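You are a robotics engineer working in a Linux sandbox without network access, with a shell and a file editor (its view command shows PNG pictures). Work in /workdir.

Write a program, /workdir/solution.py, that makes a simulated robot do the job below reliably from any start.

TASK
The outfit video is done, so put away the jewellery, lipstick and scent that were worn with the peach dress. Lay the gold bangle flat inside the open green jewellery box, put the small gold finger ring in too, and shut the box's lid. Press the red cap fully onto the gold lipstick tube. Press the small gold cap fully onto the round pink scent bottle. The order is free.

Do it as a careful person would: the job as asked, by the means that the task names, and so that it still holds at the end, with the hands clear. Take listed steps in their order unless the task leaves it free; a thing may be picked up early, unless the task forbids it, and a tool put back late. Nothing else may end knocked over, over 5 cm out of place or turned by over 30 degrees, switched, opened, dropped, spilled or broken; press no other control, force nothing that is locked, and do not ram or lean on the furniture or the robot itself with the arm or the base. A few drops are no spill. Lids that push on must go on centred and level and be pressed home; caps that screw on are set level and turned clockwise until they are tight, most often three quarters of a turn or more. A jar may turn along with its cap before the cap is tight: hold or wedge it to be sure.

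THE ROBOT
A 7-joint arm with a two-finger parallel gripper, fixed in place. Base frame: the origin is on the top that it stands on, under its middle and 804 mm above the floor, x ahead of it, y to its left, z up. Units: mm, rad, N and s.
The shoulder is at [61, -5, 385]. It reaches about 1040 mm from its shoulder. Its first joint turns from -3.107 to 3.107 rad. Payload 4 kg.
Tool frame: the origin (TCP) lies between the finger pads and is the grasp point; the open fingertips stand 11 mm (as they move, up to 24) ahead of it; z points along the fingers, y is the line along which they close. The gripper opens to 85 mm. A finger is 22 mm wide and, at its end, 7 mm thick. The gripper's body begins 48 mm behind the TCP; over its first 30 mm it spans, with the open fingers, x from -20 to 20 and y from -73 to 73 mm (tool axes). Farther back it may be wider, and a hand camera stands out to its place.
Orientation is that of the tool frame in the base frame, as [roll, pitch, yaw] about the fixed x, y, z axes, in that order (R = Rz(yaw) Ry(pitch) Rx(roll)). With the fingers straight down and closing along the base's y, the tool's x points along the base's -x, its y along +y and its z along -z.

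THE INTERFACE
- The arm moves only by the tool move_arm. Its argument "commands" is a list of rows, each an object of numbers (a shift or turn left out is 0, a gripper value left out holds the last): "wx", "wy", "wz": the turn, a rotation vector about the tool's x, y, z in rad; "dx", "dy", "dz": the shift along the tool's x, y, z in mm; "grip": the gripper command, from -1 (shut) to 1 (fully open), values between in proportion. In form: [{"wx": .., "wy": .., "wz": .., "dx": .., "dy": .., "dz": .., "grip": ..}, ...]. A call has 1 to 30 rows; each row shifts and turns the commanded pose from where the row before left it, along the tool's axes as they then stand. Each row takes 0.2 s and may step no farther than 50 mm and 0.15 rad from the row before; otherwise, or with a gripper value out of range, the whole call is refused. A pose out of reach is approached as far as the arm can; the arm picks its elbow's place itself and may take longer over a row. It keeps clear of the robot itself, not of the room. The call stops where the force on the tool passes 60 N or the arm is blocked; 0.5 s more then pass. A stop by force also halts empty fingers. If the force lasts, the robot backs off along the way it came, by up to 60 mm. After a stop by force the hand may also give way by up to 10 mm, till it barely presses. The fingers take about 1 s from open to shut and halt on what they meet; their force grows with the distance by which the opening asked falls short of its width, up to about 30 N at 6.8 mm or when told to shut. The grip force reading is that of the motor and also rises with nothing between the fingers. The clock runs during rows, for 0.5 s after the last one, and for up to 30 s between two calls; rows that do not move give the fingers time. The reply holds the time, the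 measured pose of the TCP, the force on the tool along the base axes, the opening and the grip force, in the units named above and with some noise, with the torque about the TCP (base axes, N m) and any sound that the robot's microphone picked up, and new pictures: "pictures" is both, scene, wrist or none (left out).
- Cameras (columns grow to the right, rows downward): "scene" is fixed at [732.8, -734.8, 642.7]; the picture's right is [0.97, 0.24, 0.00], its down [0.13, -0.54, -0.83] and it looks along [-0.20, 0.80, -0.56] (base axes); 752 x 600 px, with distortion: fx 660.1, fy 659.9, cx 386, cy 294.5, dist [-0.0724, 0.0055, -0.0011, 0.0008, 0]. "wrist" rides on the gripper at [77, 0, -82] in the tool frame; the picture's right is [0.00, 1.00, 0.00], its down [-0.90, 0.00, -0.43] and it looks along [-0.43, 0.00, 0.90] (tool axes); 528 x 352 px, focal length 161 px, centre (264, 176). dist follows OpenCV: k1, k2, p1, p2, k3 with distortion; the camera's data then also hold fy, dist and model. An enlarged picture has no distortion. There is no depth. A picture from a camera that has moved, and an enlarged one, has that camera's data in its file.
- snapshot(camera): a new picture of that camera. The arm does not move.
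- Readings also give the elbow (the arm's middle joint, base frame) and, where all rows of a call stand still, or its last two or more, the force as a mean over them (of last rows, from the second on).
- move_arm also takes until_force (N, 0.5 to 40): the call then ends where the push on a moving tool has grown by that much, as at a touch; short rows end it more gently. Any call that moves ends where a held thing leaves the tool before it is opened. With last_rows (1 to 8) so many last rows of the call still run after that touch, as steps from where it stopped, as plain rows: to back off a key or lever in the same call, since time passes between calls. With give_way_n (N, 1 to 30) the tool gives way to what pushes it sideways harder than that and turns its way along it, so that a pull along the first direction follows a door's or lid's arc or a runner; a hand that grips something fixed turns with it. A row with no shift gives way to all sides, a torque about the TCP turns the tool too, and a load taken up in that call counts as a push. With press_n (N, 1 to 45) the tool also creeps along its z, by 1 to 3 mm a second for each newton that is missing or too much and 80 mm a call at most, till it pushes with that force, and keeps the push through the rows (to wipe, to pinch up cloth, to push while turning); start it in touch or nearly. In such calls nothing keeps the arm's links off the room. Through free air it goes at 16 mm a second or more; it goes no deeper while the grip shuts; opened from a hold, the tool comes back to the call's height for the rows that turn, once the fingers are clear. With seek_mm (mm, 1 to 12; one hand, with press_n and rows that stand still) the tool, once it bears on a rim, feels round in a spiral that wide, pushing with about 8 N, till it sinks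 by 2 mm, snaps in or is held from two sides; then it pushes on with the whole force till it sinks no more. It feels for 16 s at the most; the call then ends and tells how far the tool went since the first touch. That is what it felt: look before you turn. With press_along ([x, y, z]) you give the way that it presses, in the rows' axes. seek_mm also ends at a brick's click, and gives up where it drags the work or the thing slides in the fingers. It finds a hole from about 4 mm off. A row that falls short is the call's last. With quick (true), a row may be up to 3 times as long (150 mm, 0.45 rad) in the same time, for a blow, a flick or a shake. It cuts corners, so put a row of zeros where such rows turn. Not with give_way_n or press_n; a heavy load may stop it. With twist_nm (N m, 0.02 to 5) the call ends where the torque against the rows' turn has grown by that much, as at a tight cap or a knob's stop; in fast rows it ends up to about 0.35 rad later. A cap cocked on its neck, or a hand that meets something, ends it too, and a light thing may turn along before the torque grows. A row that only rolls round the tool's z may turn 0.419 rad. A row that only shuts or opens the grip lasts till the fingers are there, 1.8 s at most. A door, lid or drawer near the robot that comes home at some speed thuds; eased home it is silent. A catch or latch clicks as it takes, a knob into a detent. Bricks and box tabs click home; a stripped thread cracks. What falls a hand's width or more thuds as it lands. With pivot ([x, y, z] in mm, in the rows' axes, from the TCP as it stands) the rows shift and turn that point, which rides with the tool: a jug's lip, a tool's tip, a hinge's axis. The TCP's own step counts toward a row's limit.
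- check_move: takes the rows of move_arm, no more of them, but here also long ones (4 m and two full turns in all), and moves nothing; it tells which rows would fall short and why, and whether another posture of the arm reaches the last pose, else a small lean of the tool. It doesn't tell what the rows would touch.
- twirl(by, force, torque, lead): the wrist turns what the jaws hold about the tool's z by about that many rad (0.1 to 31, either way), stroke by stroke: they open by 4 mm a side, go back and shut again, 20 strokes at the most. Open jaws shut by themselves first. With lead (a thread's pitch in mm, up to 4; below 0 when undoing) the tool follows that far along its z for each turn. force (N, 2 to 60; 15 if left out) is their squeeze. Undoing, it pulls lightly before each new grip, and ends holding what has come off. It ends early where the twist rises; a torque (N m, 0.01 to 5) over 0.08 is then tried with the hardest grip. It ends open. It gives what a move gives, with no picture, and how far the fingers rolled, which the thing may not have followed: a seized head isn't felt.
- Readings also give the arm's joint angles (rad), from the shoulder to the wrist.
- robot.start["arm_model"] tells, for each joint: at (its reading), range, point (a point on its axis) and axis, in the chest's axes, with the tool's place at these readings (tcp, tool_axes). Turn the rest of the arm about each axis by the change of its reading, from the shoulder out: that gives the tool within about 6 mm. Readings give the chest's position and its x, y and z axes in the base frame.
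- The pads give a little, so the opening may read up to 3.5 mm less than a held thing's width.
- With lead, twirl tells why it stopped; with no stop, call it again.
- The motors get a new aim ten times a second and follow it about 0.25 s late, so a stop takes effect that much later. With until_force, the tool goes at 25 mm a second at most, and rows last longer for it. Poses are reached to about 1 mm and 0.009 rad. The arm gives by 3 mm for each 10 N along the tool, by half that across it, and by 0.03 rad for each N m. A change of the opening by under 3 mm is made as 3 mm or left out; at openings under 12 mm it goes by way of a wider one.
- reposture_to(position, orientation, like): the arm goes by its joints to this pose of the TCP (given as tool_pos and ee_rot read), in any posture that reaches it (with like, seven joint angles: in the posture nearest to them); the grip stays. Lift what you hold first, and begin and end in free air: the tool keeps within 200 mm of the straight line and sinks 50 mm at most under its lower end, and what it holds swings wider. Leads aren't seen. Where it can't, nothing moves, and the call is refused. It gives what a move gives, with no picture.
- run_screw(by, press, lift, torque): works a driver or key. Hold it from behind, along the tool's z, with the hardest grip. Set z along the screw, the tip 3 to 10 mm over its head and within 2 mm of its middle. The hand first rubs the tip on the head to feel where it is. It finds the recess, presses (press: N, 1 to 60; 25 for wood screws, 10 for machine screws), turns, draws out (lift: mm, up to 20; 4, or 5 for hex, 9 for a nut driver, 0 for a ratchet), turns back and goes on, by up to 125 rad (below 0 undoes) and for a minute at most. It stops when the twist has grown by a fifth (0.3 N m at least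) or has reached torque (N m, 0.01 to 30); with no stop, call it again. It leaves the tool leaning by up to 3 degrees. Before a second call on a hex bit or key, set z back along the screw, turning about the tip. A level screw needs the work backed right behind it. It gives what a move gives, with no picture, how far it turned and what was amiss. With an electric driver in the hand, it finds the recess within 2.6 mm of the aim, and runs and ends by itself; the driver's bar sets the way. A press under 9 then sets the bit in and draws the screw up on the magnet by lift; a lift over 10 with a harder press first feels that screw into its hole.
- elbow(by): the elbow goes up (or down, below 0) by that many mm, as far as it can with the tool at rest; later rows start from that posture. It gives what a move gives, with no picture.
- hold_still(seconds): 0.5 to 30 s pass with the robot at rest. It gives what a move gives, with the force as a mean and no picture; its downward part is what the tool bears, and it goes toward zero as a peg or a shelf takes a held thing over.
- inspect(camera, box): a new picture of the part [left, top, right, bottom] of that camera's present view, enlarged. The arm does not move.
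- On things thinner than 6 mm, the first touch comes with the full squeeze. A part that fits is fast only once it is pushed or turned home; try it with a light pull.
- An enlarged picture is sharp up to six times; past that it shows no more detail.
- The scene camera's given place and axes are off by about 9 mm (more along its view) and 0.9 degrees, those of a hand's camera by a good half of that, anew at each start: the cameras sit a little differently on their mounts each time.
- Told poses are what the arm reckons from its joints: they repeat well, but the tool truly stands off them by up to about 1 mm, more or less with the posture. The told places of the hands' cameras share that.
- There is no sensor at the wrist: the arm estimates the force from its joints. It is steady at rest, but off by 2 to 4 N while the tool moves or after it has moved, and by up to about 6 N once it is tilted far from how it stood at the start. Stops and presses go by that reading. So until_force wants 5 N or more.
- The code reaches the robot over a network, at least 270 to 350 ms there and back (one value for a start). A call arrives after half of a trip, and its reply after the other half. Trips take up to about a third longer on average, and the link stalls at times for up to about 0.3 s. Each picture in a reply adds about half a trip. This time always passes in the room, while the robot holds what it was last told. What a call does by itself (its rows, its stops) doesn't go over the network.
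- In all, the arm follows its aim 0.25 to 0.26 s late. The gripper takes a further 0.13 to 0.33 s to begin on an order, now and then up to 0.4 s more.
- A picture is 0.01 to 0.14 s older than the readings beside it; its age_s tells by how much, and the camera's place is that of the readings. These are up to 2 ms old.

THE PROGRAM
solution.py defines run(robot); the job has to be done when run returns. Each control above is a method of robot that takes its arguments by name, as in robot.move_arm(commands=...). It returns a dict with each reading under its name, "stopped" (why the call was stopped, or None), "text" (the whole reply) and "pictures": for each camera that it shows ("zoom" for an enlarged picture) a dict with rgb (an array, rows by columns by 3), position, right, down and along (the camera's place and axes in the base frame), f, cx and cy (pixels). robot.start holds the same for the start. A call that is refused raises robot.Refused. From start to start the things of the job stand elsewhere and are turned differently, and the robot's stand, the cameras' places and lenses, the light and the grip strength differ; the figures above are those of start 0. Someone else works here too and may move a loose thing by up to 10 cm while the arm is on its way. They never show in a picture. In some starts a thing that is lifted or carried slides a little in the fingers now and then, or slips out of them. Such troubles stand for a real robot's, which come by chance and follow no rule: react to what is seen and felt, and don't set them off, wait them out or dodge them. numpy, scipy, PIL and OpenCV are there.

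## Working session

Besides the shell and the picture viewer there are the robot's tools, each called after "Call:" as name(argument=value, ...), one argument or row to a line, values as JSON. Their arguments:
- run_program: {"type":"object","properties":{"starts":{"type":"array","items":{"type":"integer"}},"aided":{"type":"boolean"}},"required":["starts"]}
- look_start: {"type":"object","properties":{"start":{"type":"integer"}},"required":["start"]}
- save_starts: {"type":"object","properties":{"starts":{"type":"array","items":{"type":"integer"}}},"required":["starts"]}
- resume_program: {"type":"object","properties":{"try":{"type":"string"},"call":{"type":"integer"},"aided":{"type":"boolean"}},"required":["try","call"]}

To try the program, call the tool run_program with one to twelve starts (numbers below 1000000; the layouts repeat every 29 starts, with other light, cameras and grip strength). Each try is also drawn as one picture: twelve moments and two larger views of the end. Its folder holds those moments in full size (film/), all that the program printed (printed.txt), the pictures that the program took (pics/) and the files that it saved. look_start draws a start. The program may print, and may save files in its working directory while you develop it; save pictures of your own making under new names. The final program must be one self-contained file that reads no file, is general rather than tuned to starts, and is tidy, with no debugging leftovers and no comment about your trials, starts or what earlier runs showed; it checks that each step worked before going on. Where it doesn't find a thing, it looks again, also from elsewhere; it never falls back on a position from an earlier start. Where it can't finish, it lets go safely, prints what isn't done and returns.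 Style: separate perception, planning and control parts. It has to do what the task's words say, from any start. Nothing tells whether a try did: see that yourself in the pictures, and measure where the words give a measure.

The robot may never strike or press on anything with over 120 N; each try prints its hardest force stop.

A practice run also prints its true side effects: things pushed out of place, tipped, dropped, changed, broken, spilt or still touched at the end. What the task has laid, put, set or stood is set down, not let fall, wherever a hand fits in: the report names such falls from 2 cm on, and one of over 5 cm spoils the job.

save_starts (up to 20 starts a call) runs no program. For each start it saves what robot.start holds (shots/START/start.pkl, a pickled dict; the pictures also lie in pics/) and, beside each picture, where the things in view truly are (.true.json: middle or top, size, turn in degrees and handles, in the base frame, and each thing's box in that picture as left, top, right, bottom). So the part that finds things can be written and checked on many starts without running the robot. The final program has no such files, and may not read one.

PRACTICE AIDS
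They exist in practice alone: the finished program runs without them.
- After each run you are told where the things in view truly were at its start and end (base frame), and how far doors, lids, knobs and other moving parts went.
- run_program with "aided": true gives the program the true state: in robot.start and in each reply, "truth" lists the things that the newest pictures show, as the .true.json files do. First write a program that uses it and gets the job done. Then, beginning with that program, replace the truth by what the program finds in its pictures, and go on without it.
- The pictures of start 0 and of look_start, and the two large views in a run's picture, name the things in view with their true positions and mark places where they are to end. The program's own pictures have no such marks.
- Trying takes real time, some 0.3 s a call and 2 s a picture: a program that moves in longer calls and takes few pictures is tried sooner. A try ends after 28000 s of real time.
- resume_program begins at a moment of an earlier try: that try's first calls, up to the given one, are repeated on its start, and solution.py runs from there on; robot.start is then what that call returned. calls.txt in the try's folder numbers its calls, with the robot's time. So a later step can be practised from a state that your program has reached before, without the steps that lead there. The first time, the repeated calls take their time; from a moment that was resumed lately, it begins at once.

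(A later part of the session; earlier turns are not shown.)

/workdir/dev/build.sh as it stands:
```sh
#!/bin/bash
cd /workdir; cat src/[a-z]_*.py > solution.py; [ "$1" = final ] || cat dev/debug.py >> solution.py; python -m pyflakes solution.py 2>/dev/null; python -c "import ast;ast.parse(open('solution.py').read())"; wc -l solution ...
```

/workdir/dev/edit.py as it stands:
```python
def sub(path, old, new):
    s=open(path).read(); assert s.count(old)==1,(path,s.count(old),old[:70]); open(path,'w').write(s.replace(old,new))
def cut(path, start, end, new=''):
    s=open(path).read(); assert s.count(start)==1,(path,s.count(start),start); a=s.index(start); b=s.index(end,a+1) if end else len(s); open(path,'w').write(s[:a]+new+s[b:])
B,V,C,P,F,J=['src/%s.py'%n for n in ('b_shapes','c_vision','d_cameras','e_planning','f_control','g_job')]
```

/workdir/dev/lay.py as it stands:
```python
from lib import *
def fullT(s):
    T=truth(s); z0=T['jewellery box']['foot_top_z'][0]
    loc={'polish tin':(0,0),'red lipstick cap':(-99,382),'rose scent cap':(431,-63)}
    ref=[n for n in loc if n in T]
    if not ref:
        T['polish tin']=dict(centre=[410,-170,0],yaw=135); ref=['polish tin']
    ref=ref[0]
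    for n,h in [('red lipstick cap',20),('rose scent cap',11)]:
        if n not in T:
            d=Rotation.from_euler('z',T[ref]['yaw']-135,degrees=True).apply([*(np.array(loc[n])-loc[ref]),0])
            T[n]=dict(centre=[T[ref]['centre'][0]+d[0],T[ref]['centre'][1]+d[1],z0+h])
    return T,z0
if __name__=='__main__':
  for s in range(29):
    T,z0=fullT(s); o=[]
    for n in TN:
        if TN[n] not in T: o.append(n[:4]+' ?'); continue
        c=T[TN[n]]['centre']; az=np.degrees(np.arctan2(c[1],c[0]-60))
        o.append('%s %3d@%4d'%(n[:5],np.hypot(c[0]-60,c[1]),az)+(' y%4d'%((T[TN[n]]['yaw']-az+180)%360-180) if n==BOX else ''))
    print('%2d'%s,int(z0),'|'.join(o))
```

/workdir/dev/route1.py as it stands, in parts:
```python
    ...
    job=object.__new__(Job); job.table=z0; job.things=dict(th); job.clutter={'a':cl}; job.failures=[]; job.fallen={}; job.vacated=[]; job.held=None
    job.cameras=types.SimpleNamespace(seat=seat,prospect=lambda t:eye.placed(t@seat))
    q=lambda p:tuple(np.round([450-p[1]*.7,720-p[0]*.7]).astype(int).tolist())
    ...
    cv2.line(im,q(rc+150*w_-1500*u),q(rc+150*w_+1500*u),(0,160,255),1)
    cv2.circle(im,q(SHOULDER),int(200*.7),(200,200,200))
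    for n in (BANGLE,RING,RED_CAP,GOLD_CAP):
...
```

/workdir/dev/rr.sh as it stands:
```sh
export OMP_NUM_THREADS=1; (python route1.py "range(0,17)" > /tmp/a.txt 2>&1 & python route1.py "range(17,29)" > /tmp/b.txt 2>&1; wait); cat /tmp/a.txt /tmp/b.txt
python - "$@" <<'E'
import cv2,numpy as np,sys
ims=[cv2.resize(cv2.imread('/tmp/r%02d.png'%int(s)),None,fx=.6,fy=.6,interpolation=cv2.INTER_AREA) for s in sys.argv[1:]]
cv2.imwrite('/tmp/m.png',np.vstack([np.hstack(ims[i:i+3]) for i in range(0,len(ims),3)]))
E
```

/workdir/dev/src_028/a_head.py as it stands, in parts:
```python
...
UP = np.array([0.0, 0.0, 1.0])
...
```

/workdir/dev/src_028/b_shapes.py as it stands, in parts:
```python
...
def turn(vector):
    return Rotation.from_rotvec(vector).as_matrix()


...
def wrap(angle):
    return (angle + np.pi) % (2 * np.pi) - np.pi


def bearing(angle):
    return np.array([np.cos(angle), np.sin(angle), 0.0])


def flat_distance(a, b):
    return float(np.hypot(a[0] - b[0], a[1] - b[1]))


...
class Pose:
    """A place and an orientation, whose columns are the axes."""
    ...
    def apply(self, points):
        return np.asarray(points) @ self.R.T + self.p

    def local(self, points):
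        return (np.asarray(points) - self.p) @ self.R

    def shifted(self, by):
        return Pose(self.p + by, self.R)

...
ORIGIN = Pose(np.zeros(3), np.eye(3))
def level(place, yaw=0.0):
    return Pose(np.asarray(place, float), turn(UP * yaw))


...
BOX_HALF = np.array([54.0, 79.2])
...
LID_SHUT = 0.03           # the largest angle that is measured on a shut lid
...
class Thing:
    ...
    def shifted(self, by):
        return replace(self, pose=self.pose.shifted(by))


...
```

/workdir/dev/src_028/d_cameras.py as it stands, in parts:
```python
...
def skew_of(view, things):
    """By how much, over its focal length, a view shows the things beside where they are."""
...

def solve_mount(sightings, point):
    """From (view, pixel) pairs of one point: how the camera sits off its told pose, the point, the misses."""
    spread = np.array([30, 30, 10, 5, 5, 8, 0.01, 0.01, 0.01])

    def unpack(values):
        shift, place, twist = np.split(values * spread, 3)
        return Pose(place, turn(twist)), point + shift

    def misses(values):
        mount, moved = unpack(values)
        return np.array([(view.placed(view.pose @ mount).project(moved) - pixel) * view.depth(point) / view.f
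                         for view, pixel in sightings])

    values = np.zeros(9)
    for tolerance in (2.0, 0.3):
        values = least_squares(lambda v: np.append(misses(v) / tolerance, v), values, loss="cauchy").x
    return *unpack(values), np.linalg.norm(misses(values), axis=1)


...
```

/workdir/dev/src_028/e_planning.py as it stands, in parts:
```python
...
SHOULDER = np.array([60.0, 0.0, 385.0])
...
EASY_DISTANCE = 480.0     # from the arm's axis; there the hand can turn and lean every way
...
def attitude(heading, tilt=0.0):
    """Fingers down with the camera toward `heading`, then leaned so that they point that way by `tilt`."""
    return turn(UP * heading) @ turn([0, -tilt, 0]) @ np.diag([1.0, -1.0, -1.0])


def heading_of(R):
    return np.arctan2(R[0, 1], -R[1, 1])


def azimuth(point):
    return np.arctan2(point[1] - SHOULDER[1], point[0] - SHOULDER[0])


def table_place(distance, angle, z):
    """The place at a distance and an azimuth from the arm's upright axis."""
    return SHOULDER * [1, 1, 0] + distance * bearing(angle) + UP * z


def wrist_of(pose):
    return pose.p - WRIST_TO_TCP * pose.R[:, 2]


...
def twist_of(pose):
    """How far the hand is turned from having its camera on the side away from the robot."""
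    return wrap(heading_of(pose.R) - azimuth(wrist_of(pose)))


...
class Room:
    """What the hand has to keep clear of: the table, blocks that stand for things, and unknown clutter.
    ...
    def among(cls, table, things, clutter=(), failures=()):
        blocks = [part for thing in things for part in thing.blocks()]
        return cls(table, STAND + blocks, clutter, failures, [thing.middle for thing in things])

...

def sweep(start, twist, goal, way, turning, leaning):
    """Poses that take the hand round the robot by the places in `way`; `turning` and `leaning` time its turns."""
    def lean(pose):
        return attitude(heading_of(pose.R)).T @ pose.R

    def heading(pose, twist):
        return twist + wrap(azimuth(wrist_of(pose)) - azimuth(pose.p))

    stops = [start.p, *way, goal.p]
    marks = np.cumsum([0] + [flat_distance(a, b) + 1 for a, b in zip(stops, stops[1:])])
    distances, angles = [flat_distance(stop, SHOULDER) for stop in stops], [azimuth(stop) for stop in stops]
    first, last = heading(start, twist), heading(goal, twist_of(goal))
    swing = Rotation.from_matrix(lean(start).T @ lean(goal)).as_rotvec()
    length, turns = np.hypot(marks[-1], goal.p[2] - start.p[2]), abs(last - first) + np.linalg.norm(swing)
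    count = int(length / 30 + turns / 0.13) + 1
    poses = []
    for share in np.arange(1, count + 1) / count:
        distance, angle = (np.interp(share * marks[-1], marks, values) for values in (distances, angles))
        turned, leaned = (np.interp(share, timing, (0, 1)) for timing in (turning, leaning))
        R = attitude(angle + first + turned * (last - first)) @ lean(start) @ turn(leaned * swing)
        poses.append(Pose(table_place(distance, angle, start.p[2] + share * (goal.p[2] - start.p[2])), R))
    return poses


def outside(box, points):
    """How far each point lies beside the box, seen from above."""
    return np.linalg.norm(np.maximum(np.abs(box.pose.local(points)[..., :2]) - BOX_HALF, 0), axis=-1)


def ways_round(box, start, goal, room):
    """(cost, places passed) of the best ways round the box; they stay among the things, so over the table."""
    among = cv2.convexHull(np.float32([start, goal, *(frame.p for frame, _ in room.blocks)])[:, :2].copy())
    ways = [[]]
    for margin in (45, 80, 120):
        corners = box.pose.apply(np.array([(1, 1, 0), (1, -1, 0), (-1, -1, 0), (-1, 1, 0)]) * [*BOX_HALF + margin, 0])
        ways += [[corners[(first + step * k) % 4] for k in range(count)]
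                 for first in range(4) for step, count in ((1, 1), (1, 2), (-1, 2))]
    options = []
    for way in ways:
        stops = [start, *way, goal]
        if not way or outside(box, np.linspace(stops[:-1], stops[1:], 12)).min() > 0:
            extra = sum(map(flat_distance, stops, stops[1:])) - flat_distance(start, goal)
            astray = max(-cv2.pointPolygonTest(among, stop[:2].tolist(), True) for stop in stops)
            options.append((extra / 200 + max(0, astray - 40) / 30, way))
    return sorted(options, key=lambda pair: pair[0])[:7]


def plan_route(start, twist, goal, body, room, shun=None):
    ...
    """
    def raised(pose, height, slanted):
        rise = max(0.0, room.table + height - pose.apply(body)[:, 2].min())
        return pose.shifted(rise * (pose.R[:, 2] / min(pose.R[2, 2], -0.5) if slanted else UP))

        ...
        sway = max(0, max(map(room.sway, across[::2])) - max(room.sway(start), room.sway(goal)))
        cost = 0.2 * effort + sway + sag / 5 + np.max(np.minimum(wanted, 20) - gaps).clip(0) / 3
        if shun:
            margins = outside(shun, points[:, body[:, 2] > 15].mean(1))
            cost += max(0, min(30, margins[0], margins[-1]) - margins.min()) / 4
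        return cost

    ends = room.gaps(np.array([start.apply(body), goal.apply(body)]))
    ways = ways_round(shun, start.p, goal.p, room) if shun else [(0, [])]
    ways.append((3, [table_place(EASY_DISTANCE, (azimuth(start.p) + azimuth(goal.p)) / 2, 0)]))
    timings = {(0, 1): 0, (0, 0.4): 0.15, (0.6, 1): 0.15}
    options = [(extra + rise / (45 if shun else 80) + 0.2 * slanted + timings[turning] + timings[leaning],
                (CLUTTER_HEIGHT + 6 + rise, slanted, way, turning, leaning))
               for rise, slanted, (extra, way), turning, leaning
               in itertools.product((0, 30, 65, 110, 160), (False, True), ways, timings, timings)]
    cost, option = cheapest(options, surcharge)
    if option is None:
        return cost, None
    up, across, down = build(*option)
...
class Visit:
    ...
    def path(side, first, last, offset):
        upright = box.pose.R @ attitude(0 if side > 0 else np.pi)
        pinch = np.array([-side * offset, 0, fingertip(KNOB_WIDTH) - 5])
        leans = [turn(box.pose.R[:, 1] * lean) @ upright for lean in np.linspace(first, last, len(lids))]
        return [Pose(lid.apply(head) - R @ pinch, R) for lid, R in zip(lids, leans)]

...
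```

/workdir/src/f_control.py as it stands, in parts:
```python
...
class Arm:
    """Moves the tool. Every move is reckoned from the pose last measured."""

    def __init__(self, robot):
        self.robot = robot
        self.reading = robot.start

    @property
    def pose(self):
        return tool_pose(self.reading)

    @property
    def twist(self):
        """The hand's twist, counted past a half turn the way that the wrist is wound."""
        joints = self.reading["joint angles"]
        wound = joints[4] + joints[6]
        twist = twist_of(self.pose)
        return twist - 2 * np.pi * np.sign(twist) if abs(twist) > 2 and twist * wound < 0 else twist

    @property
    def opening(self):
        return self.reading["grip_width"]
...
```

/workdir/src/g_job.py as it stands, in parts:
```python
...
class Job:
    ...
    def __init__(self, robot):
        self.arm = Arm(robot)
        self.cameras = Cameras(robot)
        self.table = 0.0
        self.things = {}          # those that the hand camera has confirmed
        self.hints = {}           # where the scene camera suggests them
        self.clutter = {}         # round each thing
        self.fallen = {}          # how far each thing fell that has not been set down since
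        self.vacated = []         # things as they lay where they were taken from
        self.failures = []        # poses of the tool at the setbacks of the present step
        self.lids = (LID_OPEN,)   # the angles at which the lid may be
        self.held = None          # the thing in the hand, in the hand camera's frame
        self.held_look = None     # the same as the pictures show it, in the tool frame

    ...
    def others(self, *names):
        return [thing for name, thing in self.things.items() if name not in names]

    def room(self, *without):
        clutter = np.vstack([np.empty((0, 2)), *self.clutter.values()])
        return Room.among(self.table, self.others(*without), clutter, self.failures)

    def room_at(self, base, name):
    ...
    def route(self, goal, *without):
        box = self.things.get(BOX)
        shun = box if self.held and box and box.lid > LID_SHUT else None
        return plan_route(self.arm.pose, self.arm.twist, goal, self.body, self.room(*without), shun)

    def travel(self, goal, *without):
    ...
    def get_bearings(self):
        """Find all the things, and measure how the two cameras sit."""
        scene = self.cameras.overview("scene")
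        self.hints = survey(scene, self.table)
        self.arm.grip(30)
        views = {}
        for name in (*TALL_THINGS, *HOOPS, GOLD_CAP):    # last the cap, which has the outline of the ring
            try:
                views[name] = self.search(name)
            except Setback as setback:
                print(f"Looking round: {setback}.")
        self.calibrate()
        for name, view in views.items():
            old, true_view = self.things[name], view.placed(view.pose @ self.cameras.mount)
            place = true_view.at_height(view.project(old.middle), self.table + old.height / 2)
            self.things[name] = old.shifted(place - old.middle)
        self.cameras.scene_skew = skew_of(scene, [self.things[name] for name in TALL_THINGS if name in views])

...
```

View /tmp/m.png

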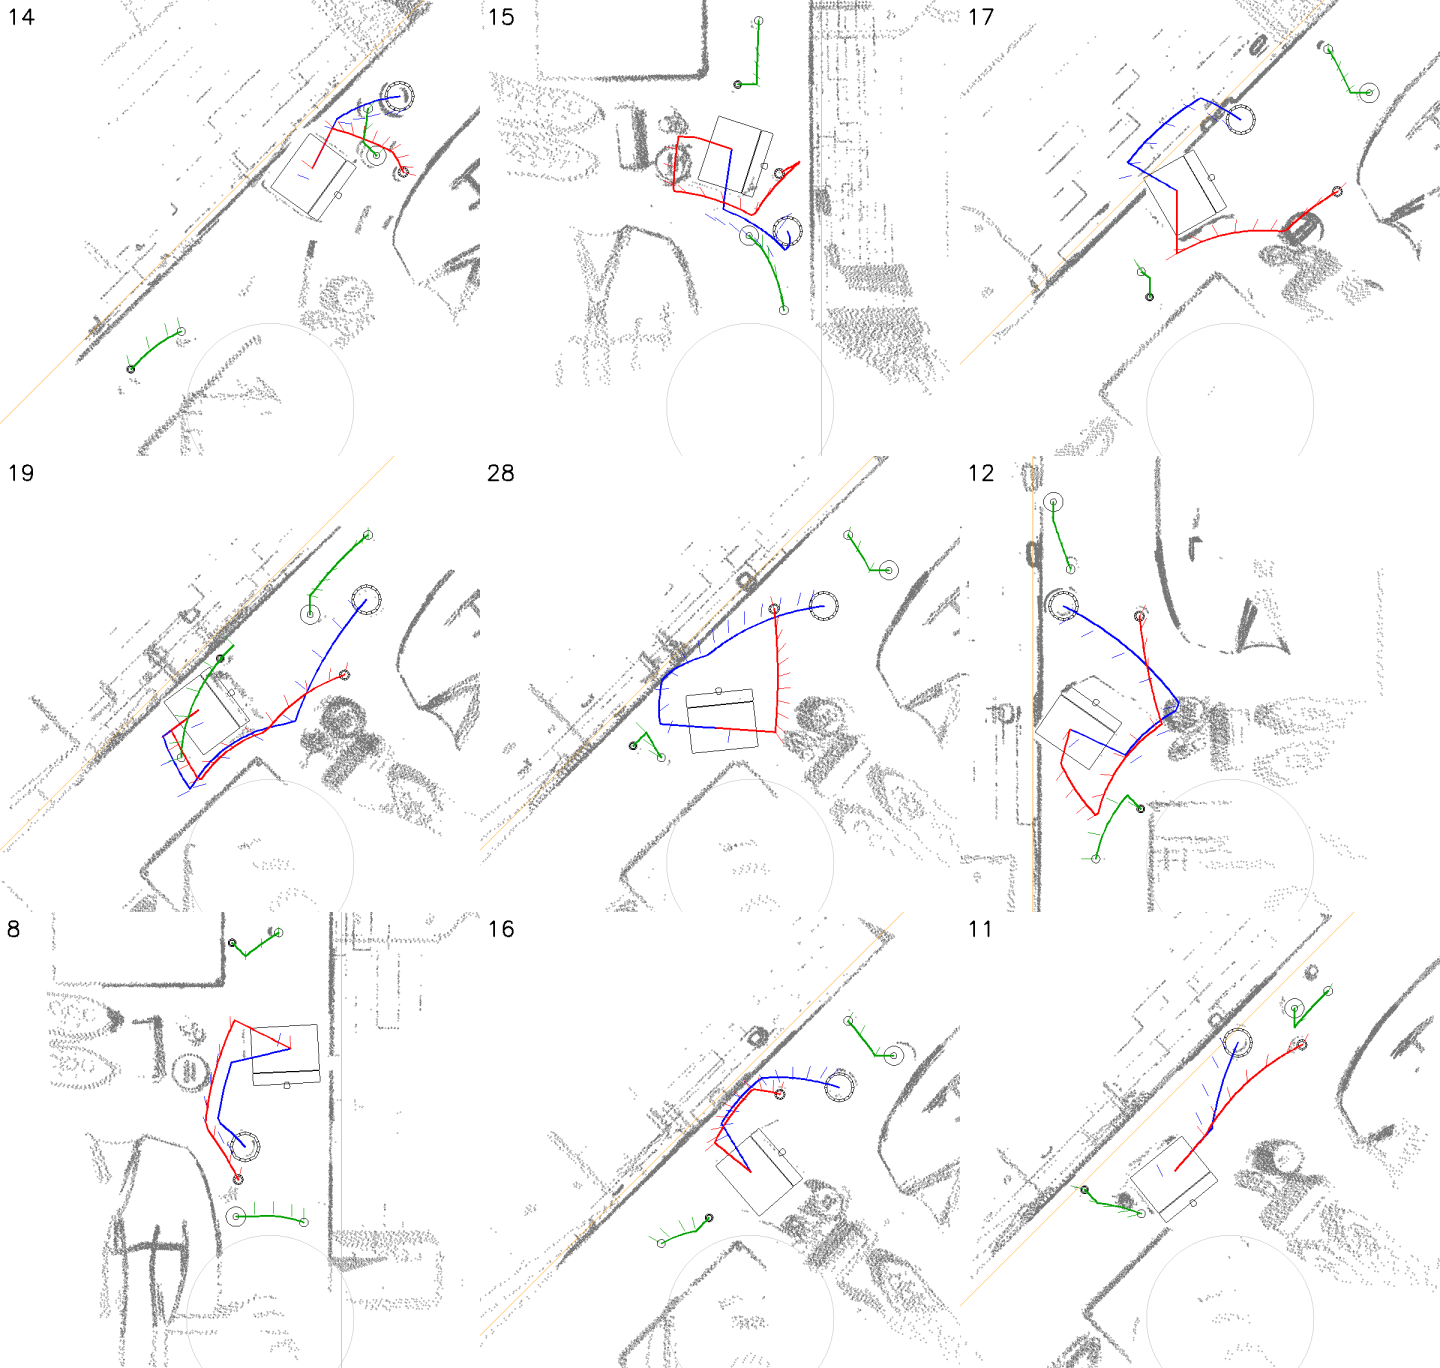

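```bash
cd /workdir && cat > /tmp/e.py <<'EOF'
import sys; sys.path.insert(0,'dev')
from edit import *
sub(C,'''def solve_mount(''','''def table_edge(clutter, places):
    """The longest line of clutter near the places that has them all on one side, as a frame whose x points out."""
    best, edge = 20, None
    for angle in np.radians(np.arange(360)):
        frame = level(max(places, key=lambda place: place @ bearing(angle)), angle)
        out, along = ((clutter - frame.p[:2]) @ frame.R[:2, :2]).T
        counts, steps, _ = np.histogram2d(out, along, (np.arange(10, 200, 8), np.arange(-1200, 1200, 20)))
        lengths = np.count_nonzero(counts, axis=1) - steps[:-1] / 20
        if lengths.max() > best:
            best, edge = lengths.max(), frame.shifted(bearing(angle) * steps[lengths.argmax()])
    return edge


def solve_mount(''')
cut(P,'def sweep(','def outside(','''def length_of(stops):
    return sum(map(flat_distance, stops, stops[1:]))


def track(stops, count):
    """So many evenly spaced places on a way by the stops that bends round the robot, without the first."""
    marks = np.cumsum([0] + [flat_distance(a, b) + 1 for a, b in zip(stops, stops[1:])])
    distances, angles = [flat_distance(stop, SHOULDER) for stop in stops], [azimuth(stop) for stop in stops]
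    return np.array([table_place(np.interp(mark, marks, distances), np.interp(mark, marks, angles), 0)
                     for mark in np.linspace(0, marks[-1], count + 1)[1:]])


def exposure(edge, stops):
    """The cost of carrying a thing by the stops, for the chance that it would go over the table's edge if it fell."""
    beyond = edge.local(track(stops, 20))[:, 0] if edge else -np.inf
    return length_of(stops) / 25 * np.mean(np.exp(np.minimum(beyond, 20) / 40))


def sweep(start, twist, goal, way, turning, leaning):
    """Poses that take the hand round the robot by the places in `way`; `turning` and `leaning` time its turns."""
    def lean(pose):
        return attitude(heading_of(pose.R)).T @ pose.R

    def heading(pose, twist):
        return twist + wrap(azimuth(wrist_of(pose)) - azimuth(pose.p))

    stops, climb = [start.p, *way, goal.p], goal.p[2] - start.p[2]
    first, last = heading(start, twist), heading(goal, twist_of(goal))
    swing = Rotation.from_matrix(lean(start).T @ lean(goal)).as_rotvec()
    count = int(np.hypot(length_of(stops), climb) / 30 + (abs(last - first) + np.linalg.norm(swing)) / 0.13) + 1
    poses = []
    for share, place in zip(np.arange(1, count + 1) / count, track(stops, count)):
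        turned, leaned = (np.interp(share, timing, (0, 1)) for timing in (turning, leaning))
        R = attitude(azimuth(place) + first + turned * (last - first)) @ lean(start) @ turn(leaned * swing)
        poses.append(Pose(place + UP * (start.p[2] + share * climb), R))
    return poses


''')
cut(P,'def ways_round(','    def raised(','''def ways_across(start, goal, box, edge):
    """(cost, places passed) of the best ways between two places: round the box and away from the edge, if given."""
    ways = [[]] + [[(start + goal) / 2 - edge.R[:, 0] * inward] for inward in (0, 40) if edge]
    for margin in (45, 80, 120) if box else ():
        corners = box.pose.apply(np.array([(1, 1, 0), (1, -1, 0), (-1, -1, 0), (-1, 1, 0)]) * [*BOX_HALF + margin, 0])
        ways += [[corners[(first + step * k) % 4] for k in range(count)]
                 for first in range(4) for step, count in ((1, 1), (1, 2), (-1, 2))]
    options = [((length_of([start, *way, goal]) - flat_distance(start, goal)) / 200, way) for way in ways
               if not (box and way) or outside(box, track([start, *way, goal], 30)).min() > 0]
    options.append((3, [table_place(EASY_DISTANCE, (azimuth(start) + azimuth(goal)) / 2, 0)]))
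    options = [(cost + exposure(edge, [start, *way, goal]), way) for cost, way in options]
    return sorted(options[:-1], key=lambda pair: pair[0])[:8] + options[-1:]


def plan_route(start, twist, goal, body, room, shun=None, edge=None):
    """A way up from `start`, across above the clutter, and down to `goal`, as low as is safe: (cost, poses).

    So that nothing can fall into the box from a height, or off the table, it goes round the box `shun`
    rather than over it and keeps away from the table's `edge`.
    """
''')
sub(P,'''    ways = ways_round(shun, start.p, goal.p, room) if shun else [(0, [])]
    ways.append((3, [table_place(EASY_DISTANCE, (azimuth(start.p) + azimuth(goal.p)) / 2, 0)]))
''','''    ways = ways_across(start.p, goal.p, shun, edge)
''')
sub(J,'''        self.table = 0.0
''','''        self.table = 0.0
        self.edge = None          # of the table
''')
sub(J,'''    def room(self, *without):
        clutter = np.vstack([np.empty((0, 2)), *self.clutter.values()])
        return Room.among(self.table, self.others(*without), clutter, self.failures)
''','''    @property
    def all_clutter(self):
        return np.vstack([np.empty((0, 2)), *self.clutter.values()])

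    def room(self, *without):
        return Room.among(self.table, self.others(*without), self.all_clutter, self.failures)
''')
sub(J,'''        shun = box if self.held and box and box.lid > LID_SHUT else None
        return plan_route(self.arm.pose, self.arm.twist, goal, self.body, self.room(*without), shun)
''','''        hazards = (box if box and box.lid > LID_SHUT else None, self.edge) if self.held else ()
        return plan_route(self.arm.pose, self.arm.twist, goal, self.body, self.room(*without), *hazards)
''')
sub(J,'''        self.cameras.scene_skew = skew_of(''','''        self.edge = table_edge(self.all_clutter, [ORIGIN.p, *(thing.pose.p for thing in self.things.values())])
        self.cameras.scene_skew = skew_of(''')
sub(J,'"""Find all the things, and measure how the two cameras sit."""','"""Find all the things and the table\'s edge, and measure how the two cameras sit."""')
EOF
python /tmp/e.py && dev/build.sh && cd dev && python - <<'EOF'
s=open('route1.py').read()
s=s.replace("    job.cameras=types","    job.edge=table_edge(cl,[ORIGIN.p,*(t.pose.p for t in th.values())]); e=job.edge\n    if e: o.append('E %3d/%3d'%(np.degrees(wrap(np.arctan2(e.R[1,0],e.R[0,0])-yaw+np.pi/2)),(e.p[:2]-rc)@w_))\n    job.cameras=types")
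s=s.replace("d=150-","d=135-")
s=s.replace("    cv2.circle(im,q(SHOULDER)","    if e: cv2.line(im,q(e.apply([0,-1500,0])),q(e.apply([0,1500,0])),(255,0,255),1)\n    cv2.circle(im,q(SHOULDER)")
open('route1.py','w').write(s)
EOF
bash rr.sh 14 15 17 19 28 12 18 16 7
```

```text
2151 solution.py
 0 E   0/124 | len 462 top  86 edge  77 risk  1.2 | len 271 top  86 edge  68 risk  2.4 | len 148 top  86 edge  74 risk  4.1 | len 139 top  89 edge  52 risk  5.1 7s
 1 E   0/125 | len 332 top  86 edge  44 risk  3.8 | len 396 top  86 edge 106 risk  1.0 | len 353 top  86 edge 134 risk  3.5 | len 176 top  89 edge  36 risk  7.3 8s
 2 E   0/124 | len 493 top  85 edge  77 risk  1.7 | len 366 top  86 edge  68 risk  2.8 | len 179 top  86 edge 134 risk  2.0 | len 225 top  89 edge  36 risk  7.9 5s
 3 E   0/121 | len 435 top  86 edge 127 risk  0.9 | len 264 top  86 edge  47 risk  3.7 | len 133 top  86 edge  91 risk  3.1 | len 244 top  89 edge  39 risk  8.3 7s
 4 E   0/122 | len 391 top  85 edge  38 risk  3.6 | len 232 top  86 edge  69 risk  1.9 | len 120 top  86 edge 134 risk  1.3 | len 153 top  89 edge  74 risk  3.8 12s
 5 E   0/125 | len 628 top  86 edge  52 risk  2.4 | len 252 top  86 edge  52 risk  1.6 | len 155 top  86 edge  35 risk  5.2 | len 192 top  89 edge  74 risk  4.1 7s
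 6 E   0/118 | len 431 top  85 edge  87 risk  2.1 | len 333 top  86 edge  46 risk  4.2 | len 318 top  86 edge 134 risk  2.5 | len 209 top  89 edge  74 risk  3.9 7s
 7 E   0/123 | len 369 top  86 edge  40 risk  4.1 | len 420 top  86 edge 119 risk  1.4 | len 382 top  86 edge  22 risk 10.3 | len 234 top  89 edge  74 risk  4.7 6s
 8 E   0/117 | len 449 top  85 edge 106 risk  0.2 | len 652 top  86 edge 106 risk  0.2 | len 184 top  86 edge 135 risk  1.5 | len 205 top  89 edge  75 risk  3.7 16s
 9 E   0/126 | len 509 top  86 edge 101 risk  1.1 | len 335 top  86 edge 116 risk  0.3 | len 375 top  86 edge 134 risk  2.3 | len 183 top  89 edge  74 risk  3.7 14s
10 E   0/118 | len 377 top  85 edge 137 risk  0.6 | len 228 top  86 edge 182 risk  0.1 | len 185 top  86 edge 134 risk  1.5 | len 153 top  89 edge  74 risk  3.6 4s
11 E   0/177 | len 447 top  86 edge   9 risk  9.8 | len 527 top  86 edge 111 risk  2.3 | len 193 top  86 edge   0 risk  8.4 | len 204 top  89 edge  47 risk  7.7 7s
12 E   0/127 | len 776 top  85 edge  57 risk  2.8 | len 782 top 151 edge  73 risk  2.4 | len 258 top  86 edge 134 risk  2.5 | len 239 top  89 edge  34 risk  8.5 48s
13 E   0/128 | len 327 top  86 edge  76 risk  0.5 | len 337 top  86 edge  40 risk  7.2 | len 187 top  86 edge 106 risk  3.0 | len 188 top  89 edge  74 risk  4.4 14s
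14 E   0/134 | len 402 top 116 edge  66 risk  5.8 | len 404 top  86 edge  46 risk  4.1 | len 193 top  86 edge 113 risk  3.6 | len 168 top  89 edge  74 risk  4.2 44s
15 E   0/118 | len 481 top  85 edge  66 risk  2.1 | len 935 top 151 edge  48 risk 10.1 | len 259 top  86 edge 135 risk  3.1 | len 256 top  89 edge  74 risk  5.1 46s
16 E   0/126 | len 582 top 116 edge  33 risk 10.8 | len 453 top 115 edge  55 risk  9.2 | len 174 top  86 edge 134 risk  2.0 | len 192 top  89 edge  74 risk  3.7 33s
{'bangle': np.float64(53.41637402163375), 'ring': np.float64(54.9438699881308), 'red cap': np.float64(59.69064605915585), 'gold cap': np.float64(89.76699790916136)}
17 E   0/122 | len 825 top  86 edge  46 risk  4.0 | len 719 top 115 edge  58 risk  1.6 | len 112 top  86 edge 134 risk  1.2 | len 204 top  89 edge  74 risk  3.8 40s
18 E   0/128 | len 661 top  86 edge  72 risk  2.9 | len 460 top  86 edge  44 risk  5.0 | len 204 top  86 edge 134 risk  1.9 | len 224 top  89 edge  74 risk  3.9 13s
19 E  -1/119 | len 1201 top 196 edge  69 risk 15.5 | len 740 top 151 edge  83 risk  1.4 | len 452 top 116 edge  33 risk 17.4 | len 301 top  89 edge  74 risk  8.6 41s
20 E   0/118 | len 406 top  85 edge 104 risk  1.2 | len 569 top  86 edge 147 risk  0.2 | len 128 top  86 edge 133 risk  1.8 | len 160 top  89 edge  74 risk  3.6 9s
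21 E   0/126 | len 502 top  85 edge 116 risk  1.6 | len 341 top  86 edge 118 risk  0.9 | len 353 top  86 edge 135 risk  2.5 | len 236 top  89 edge  74 risk  4.5 9s
22 E   0/126 | len 791 top 115 edge  76 risk  4.1 | len 324 top  86 edge 105 risk  0.2 | len 205 top  86 edge 134 risk  2.6 | len 237 top  89 edge  74 risk  5.0 36s
23 E   0/121 | len 430 top  85 edge  65 risk  2.6 | len 273 top  86 edge  67 risk  2.6 | len 145 top  86 edge  55 risk  3.9 | len 300 top  89 edge  74 risk  5.0 11s
24 E   0/128 | len 463 top  85 edge  61 risk  2.6 | len 319 top  86 edge  65 risk  2.1 | len 191 top  86 edge  24 risk  6.9 | len 144 top  89 edge  74 risk  3.7 8s
25 E   0/126 | len 342 top  86 edge 109 risk  0.7 | len 263 top  86 edge  84 risk  1.1 | len 311 top  86 edge  79 risk  5.3 | len 299 top  89 edge  74 risk  5.2 9s
26 E  -1/136 | len 322 top  86 edge  70 risk  1.6 | len 237 top  86 edge  82 risk  1.6 | len 193 top  86 edge  48 risk  6.9 | len 147 top  89 edge  69 risk  5.5 7s
27 E   0/125 | len 429 top  86 edge  59 risk  2.7 | len 242 top  86 edge  74 risk  1.7 | len 140 top  86 edge  86 risk  2.7 | len 163 top  89 edge  74 risk  3.6 5s
28 E   0/125 | len 963 top 196 edge  59 risk 22.5 | len 525 top  86 edge  74 risk  1.6 | len 156 top  86 edge  67 risk  4.6 | len 185 top  89 edge  74 risk  3.7 24s
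{'bangle': np.float64(61.95392682614623), 'ring': np.float64(20.117415829575577), 'red cap': np.float64(57.62436754918911), 'gold cap': np.float64(56.10188669957696)}
```

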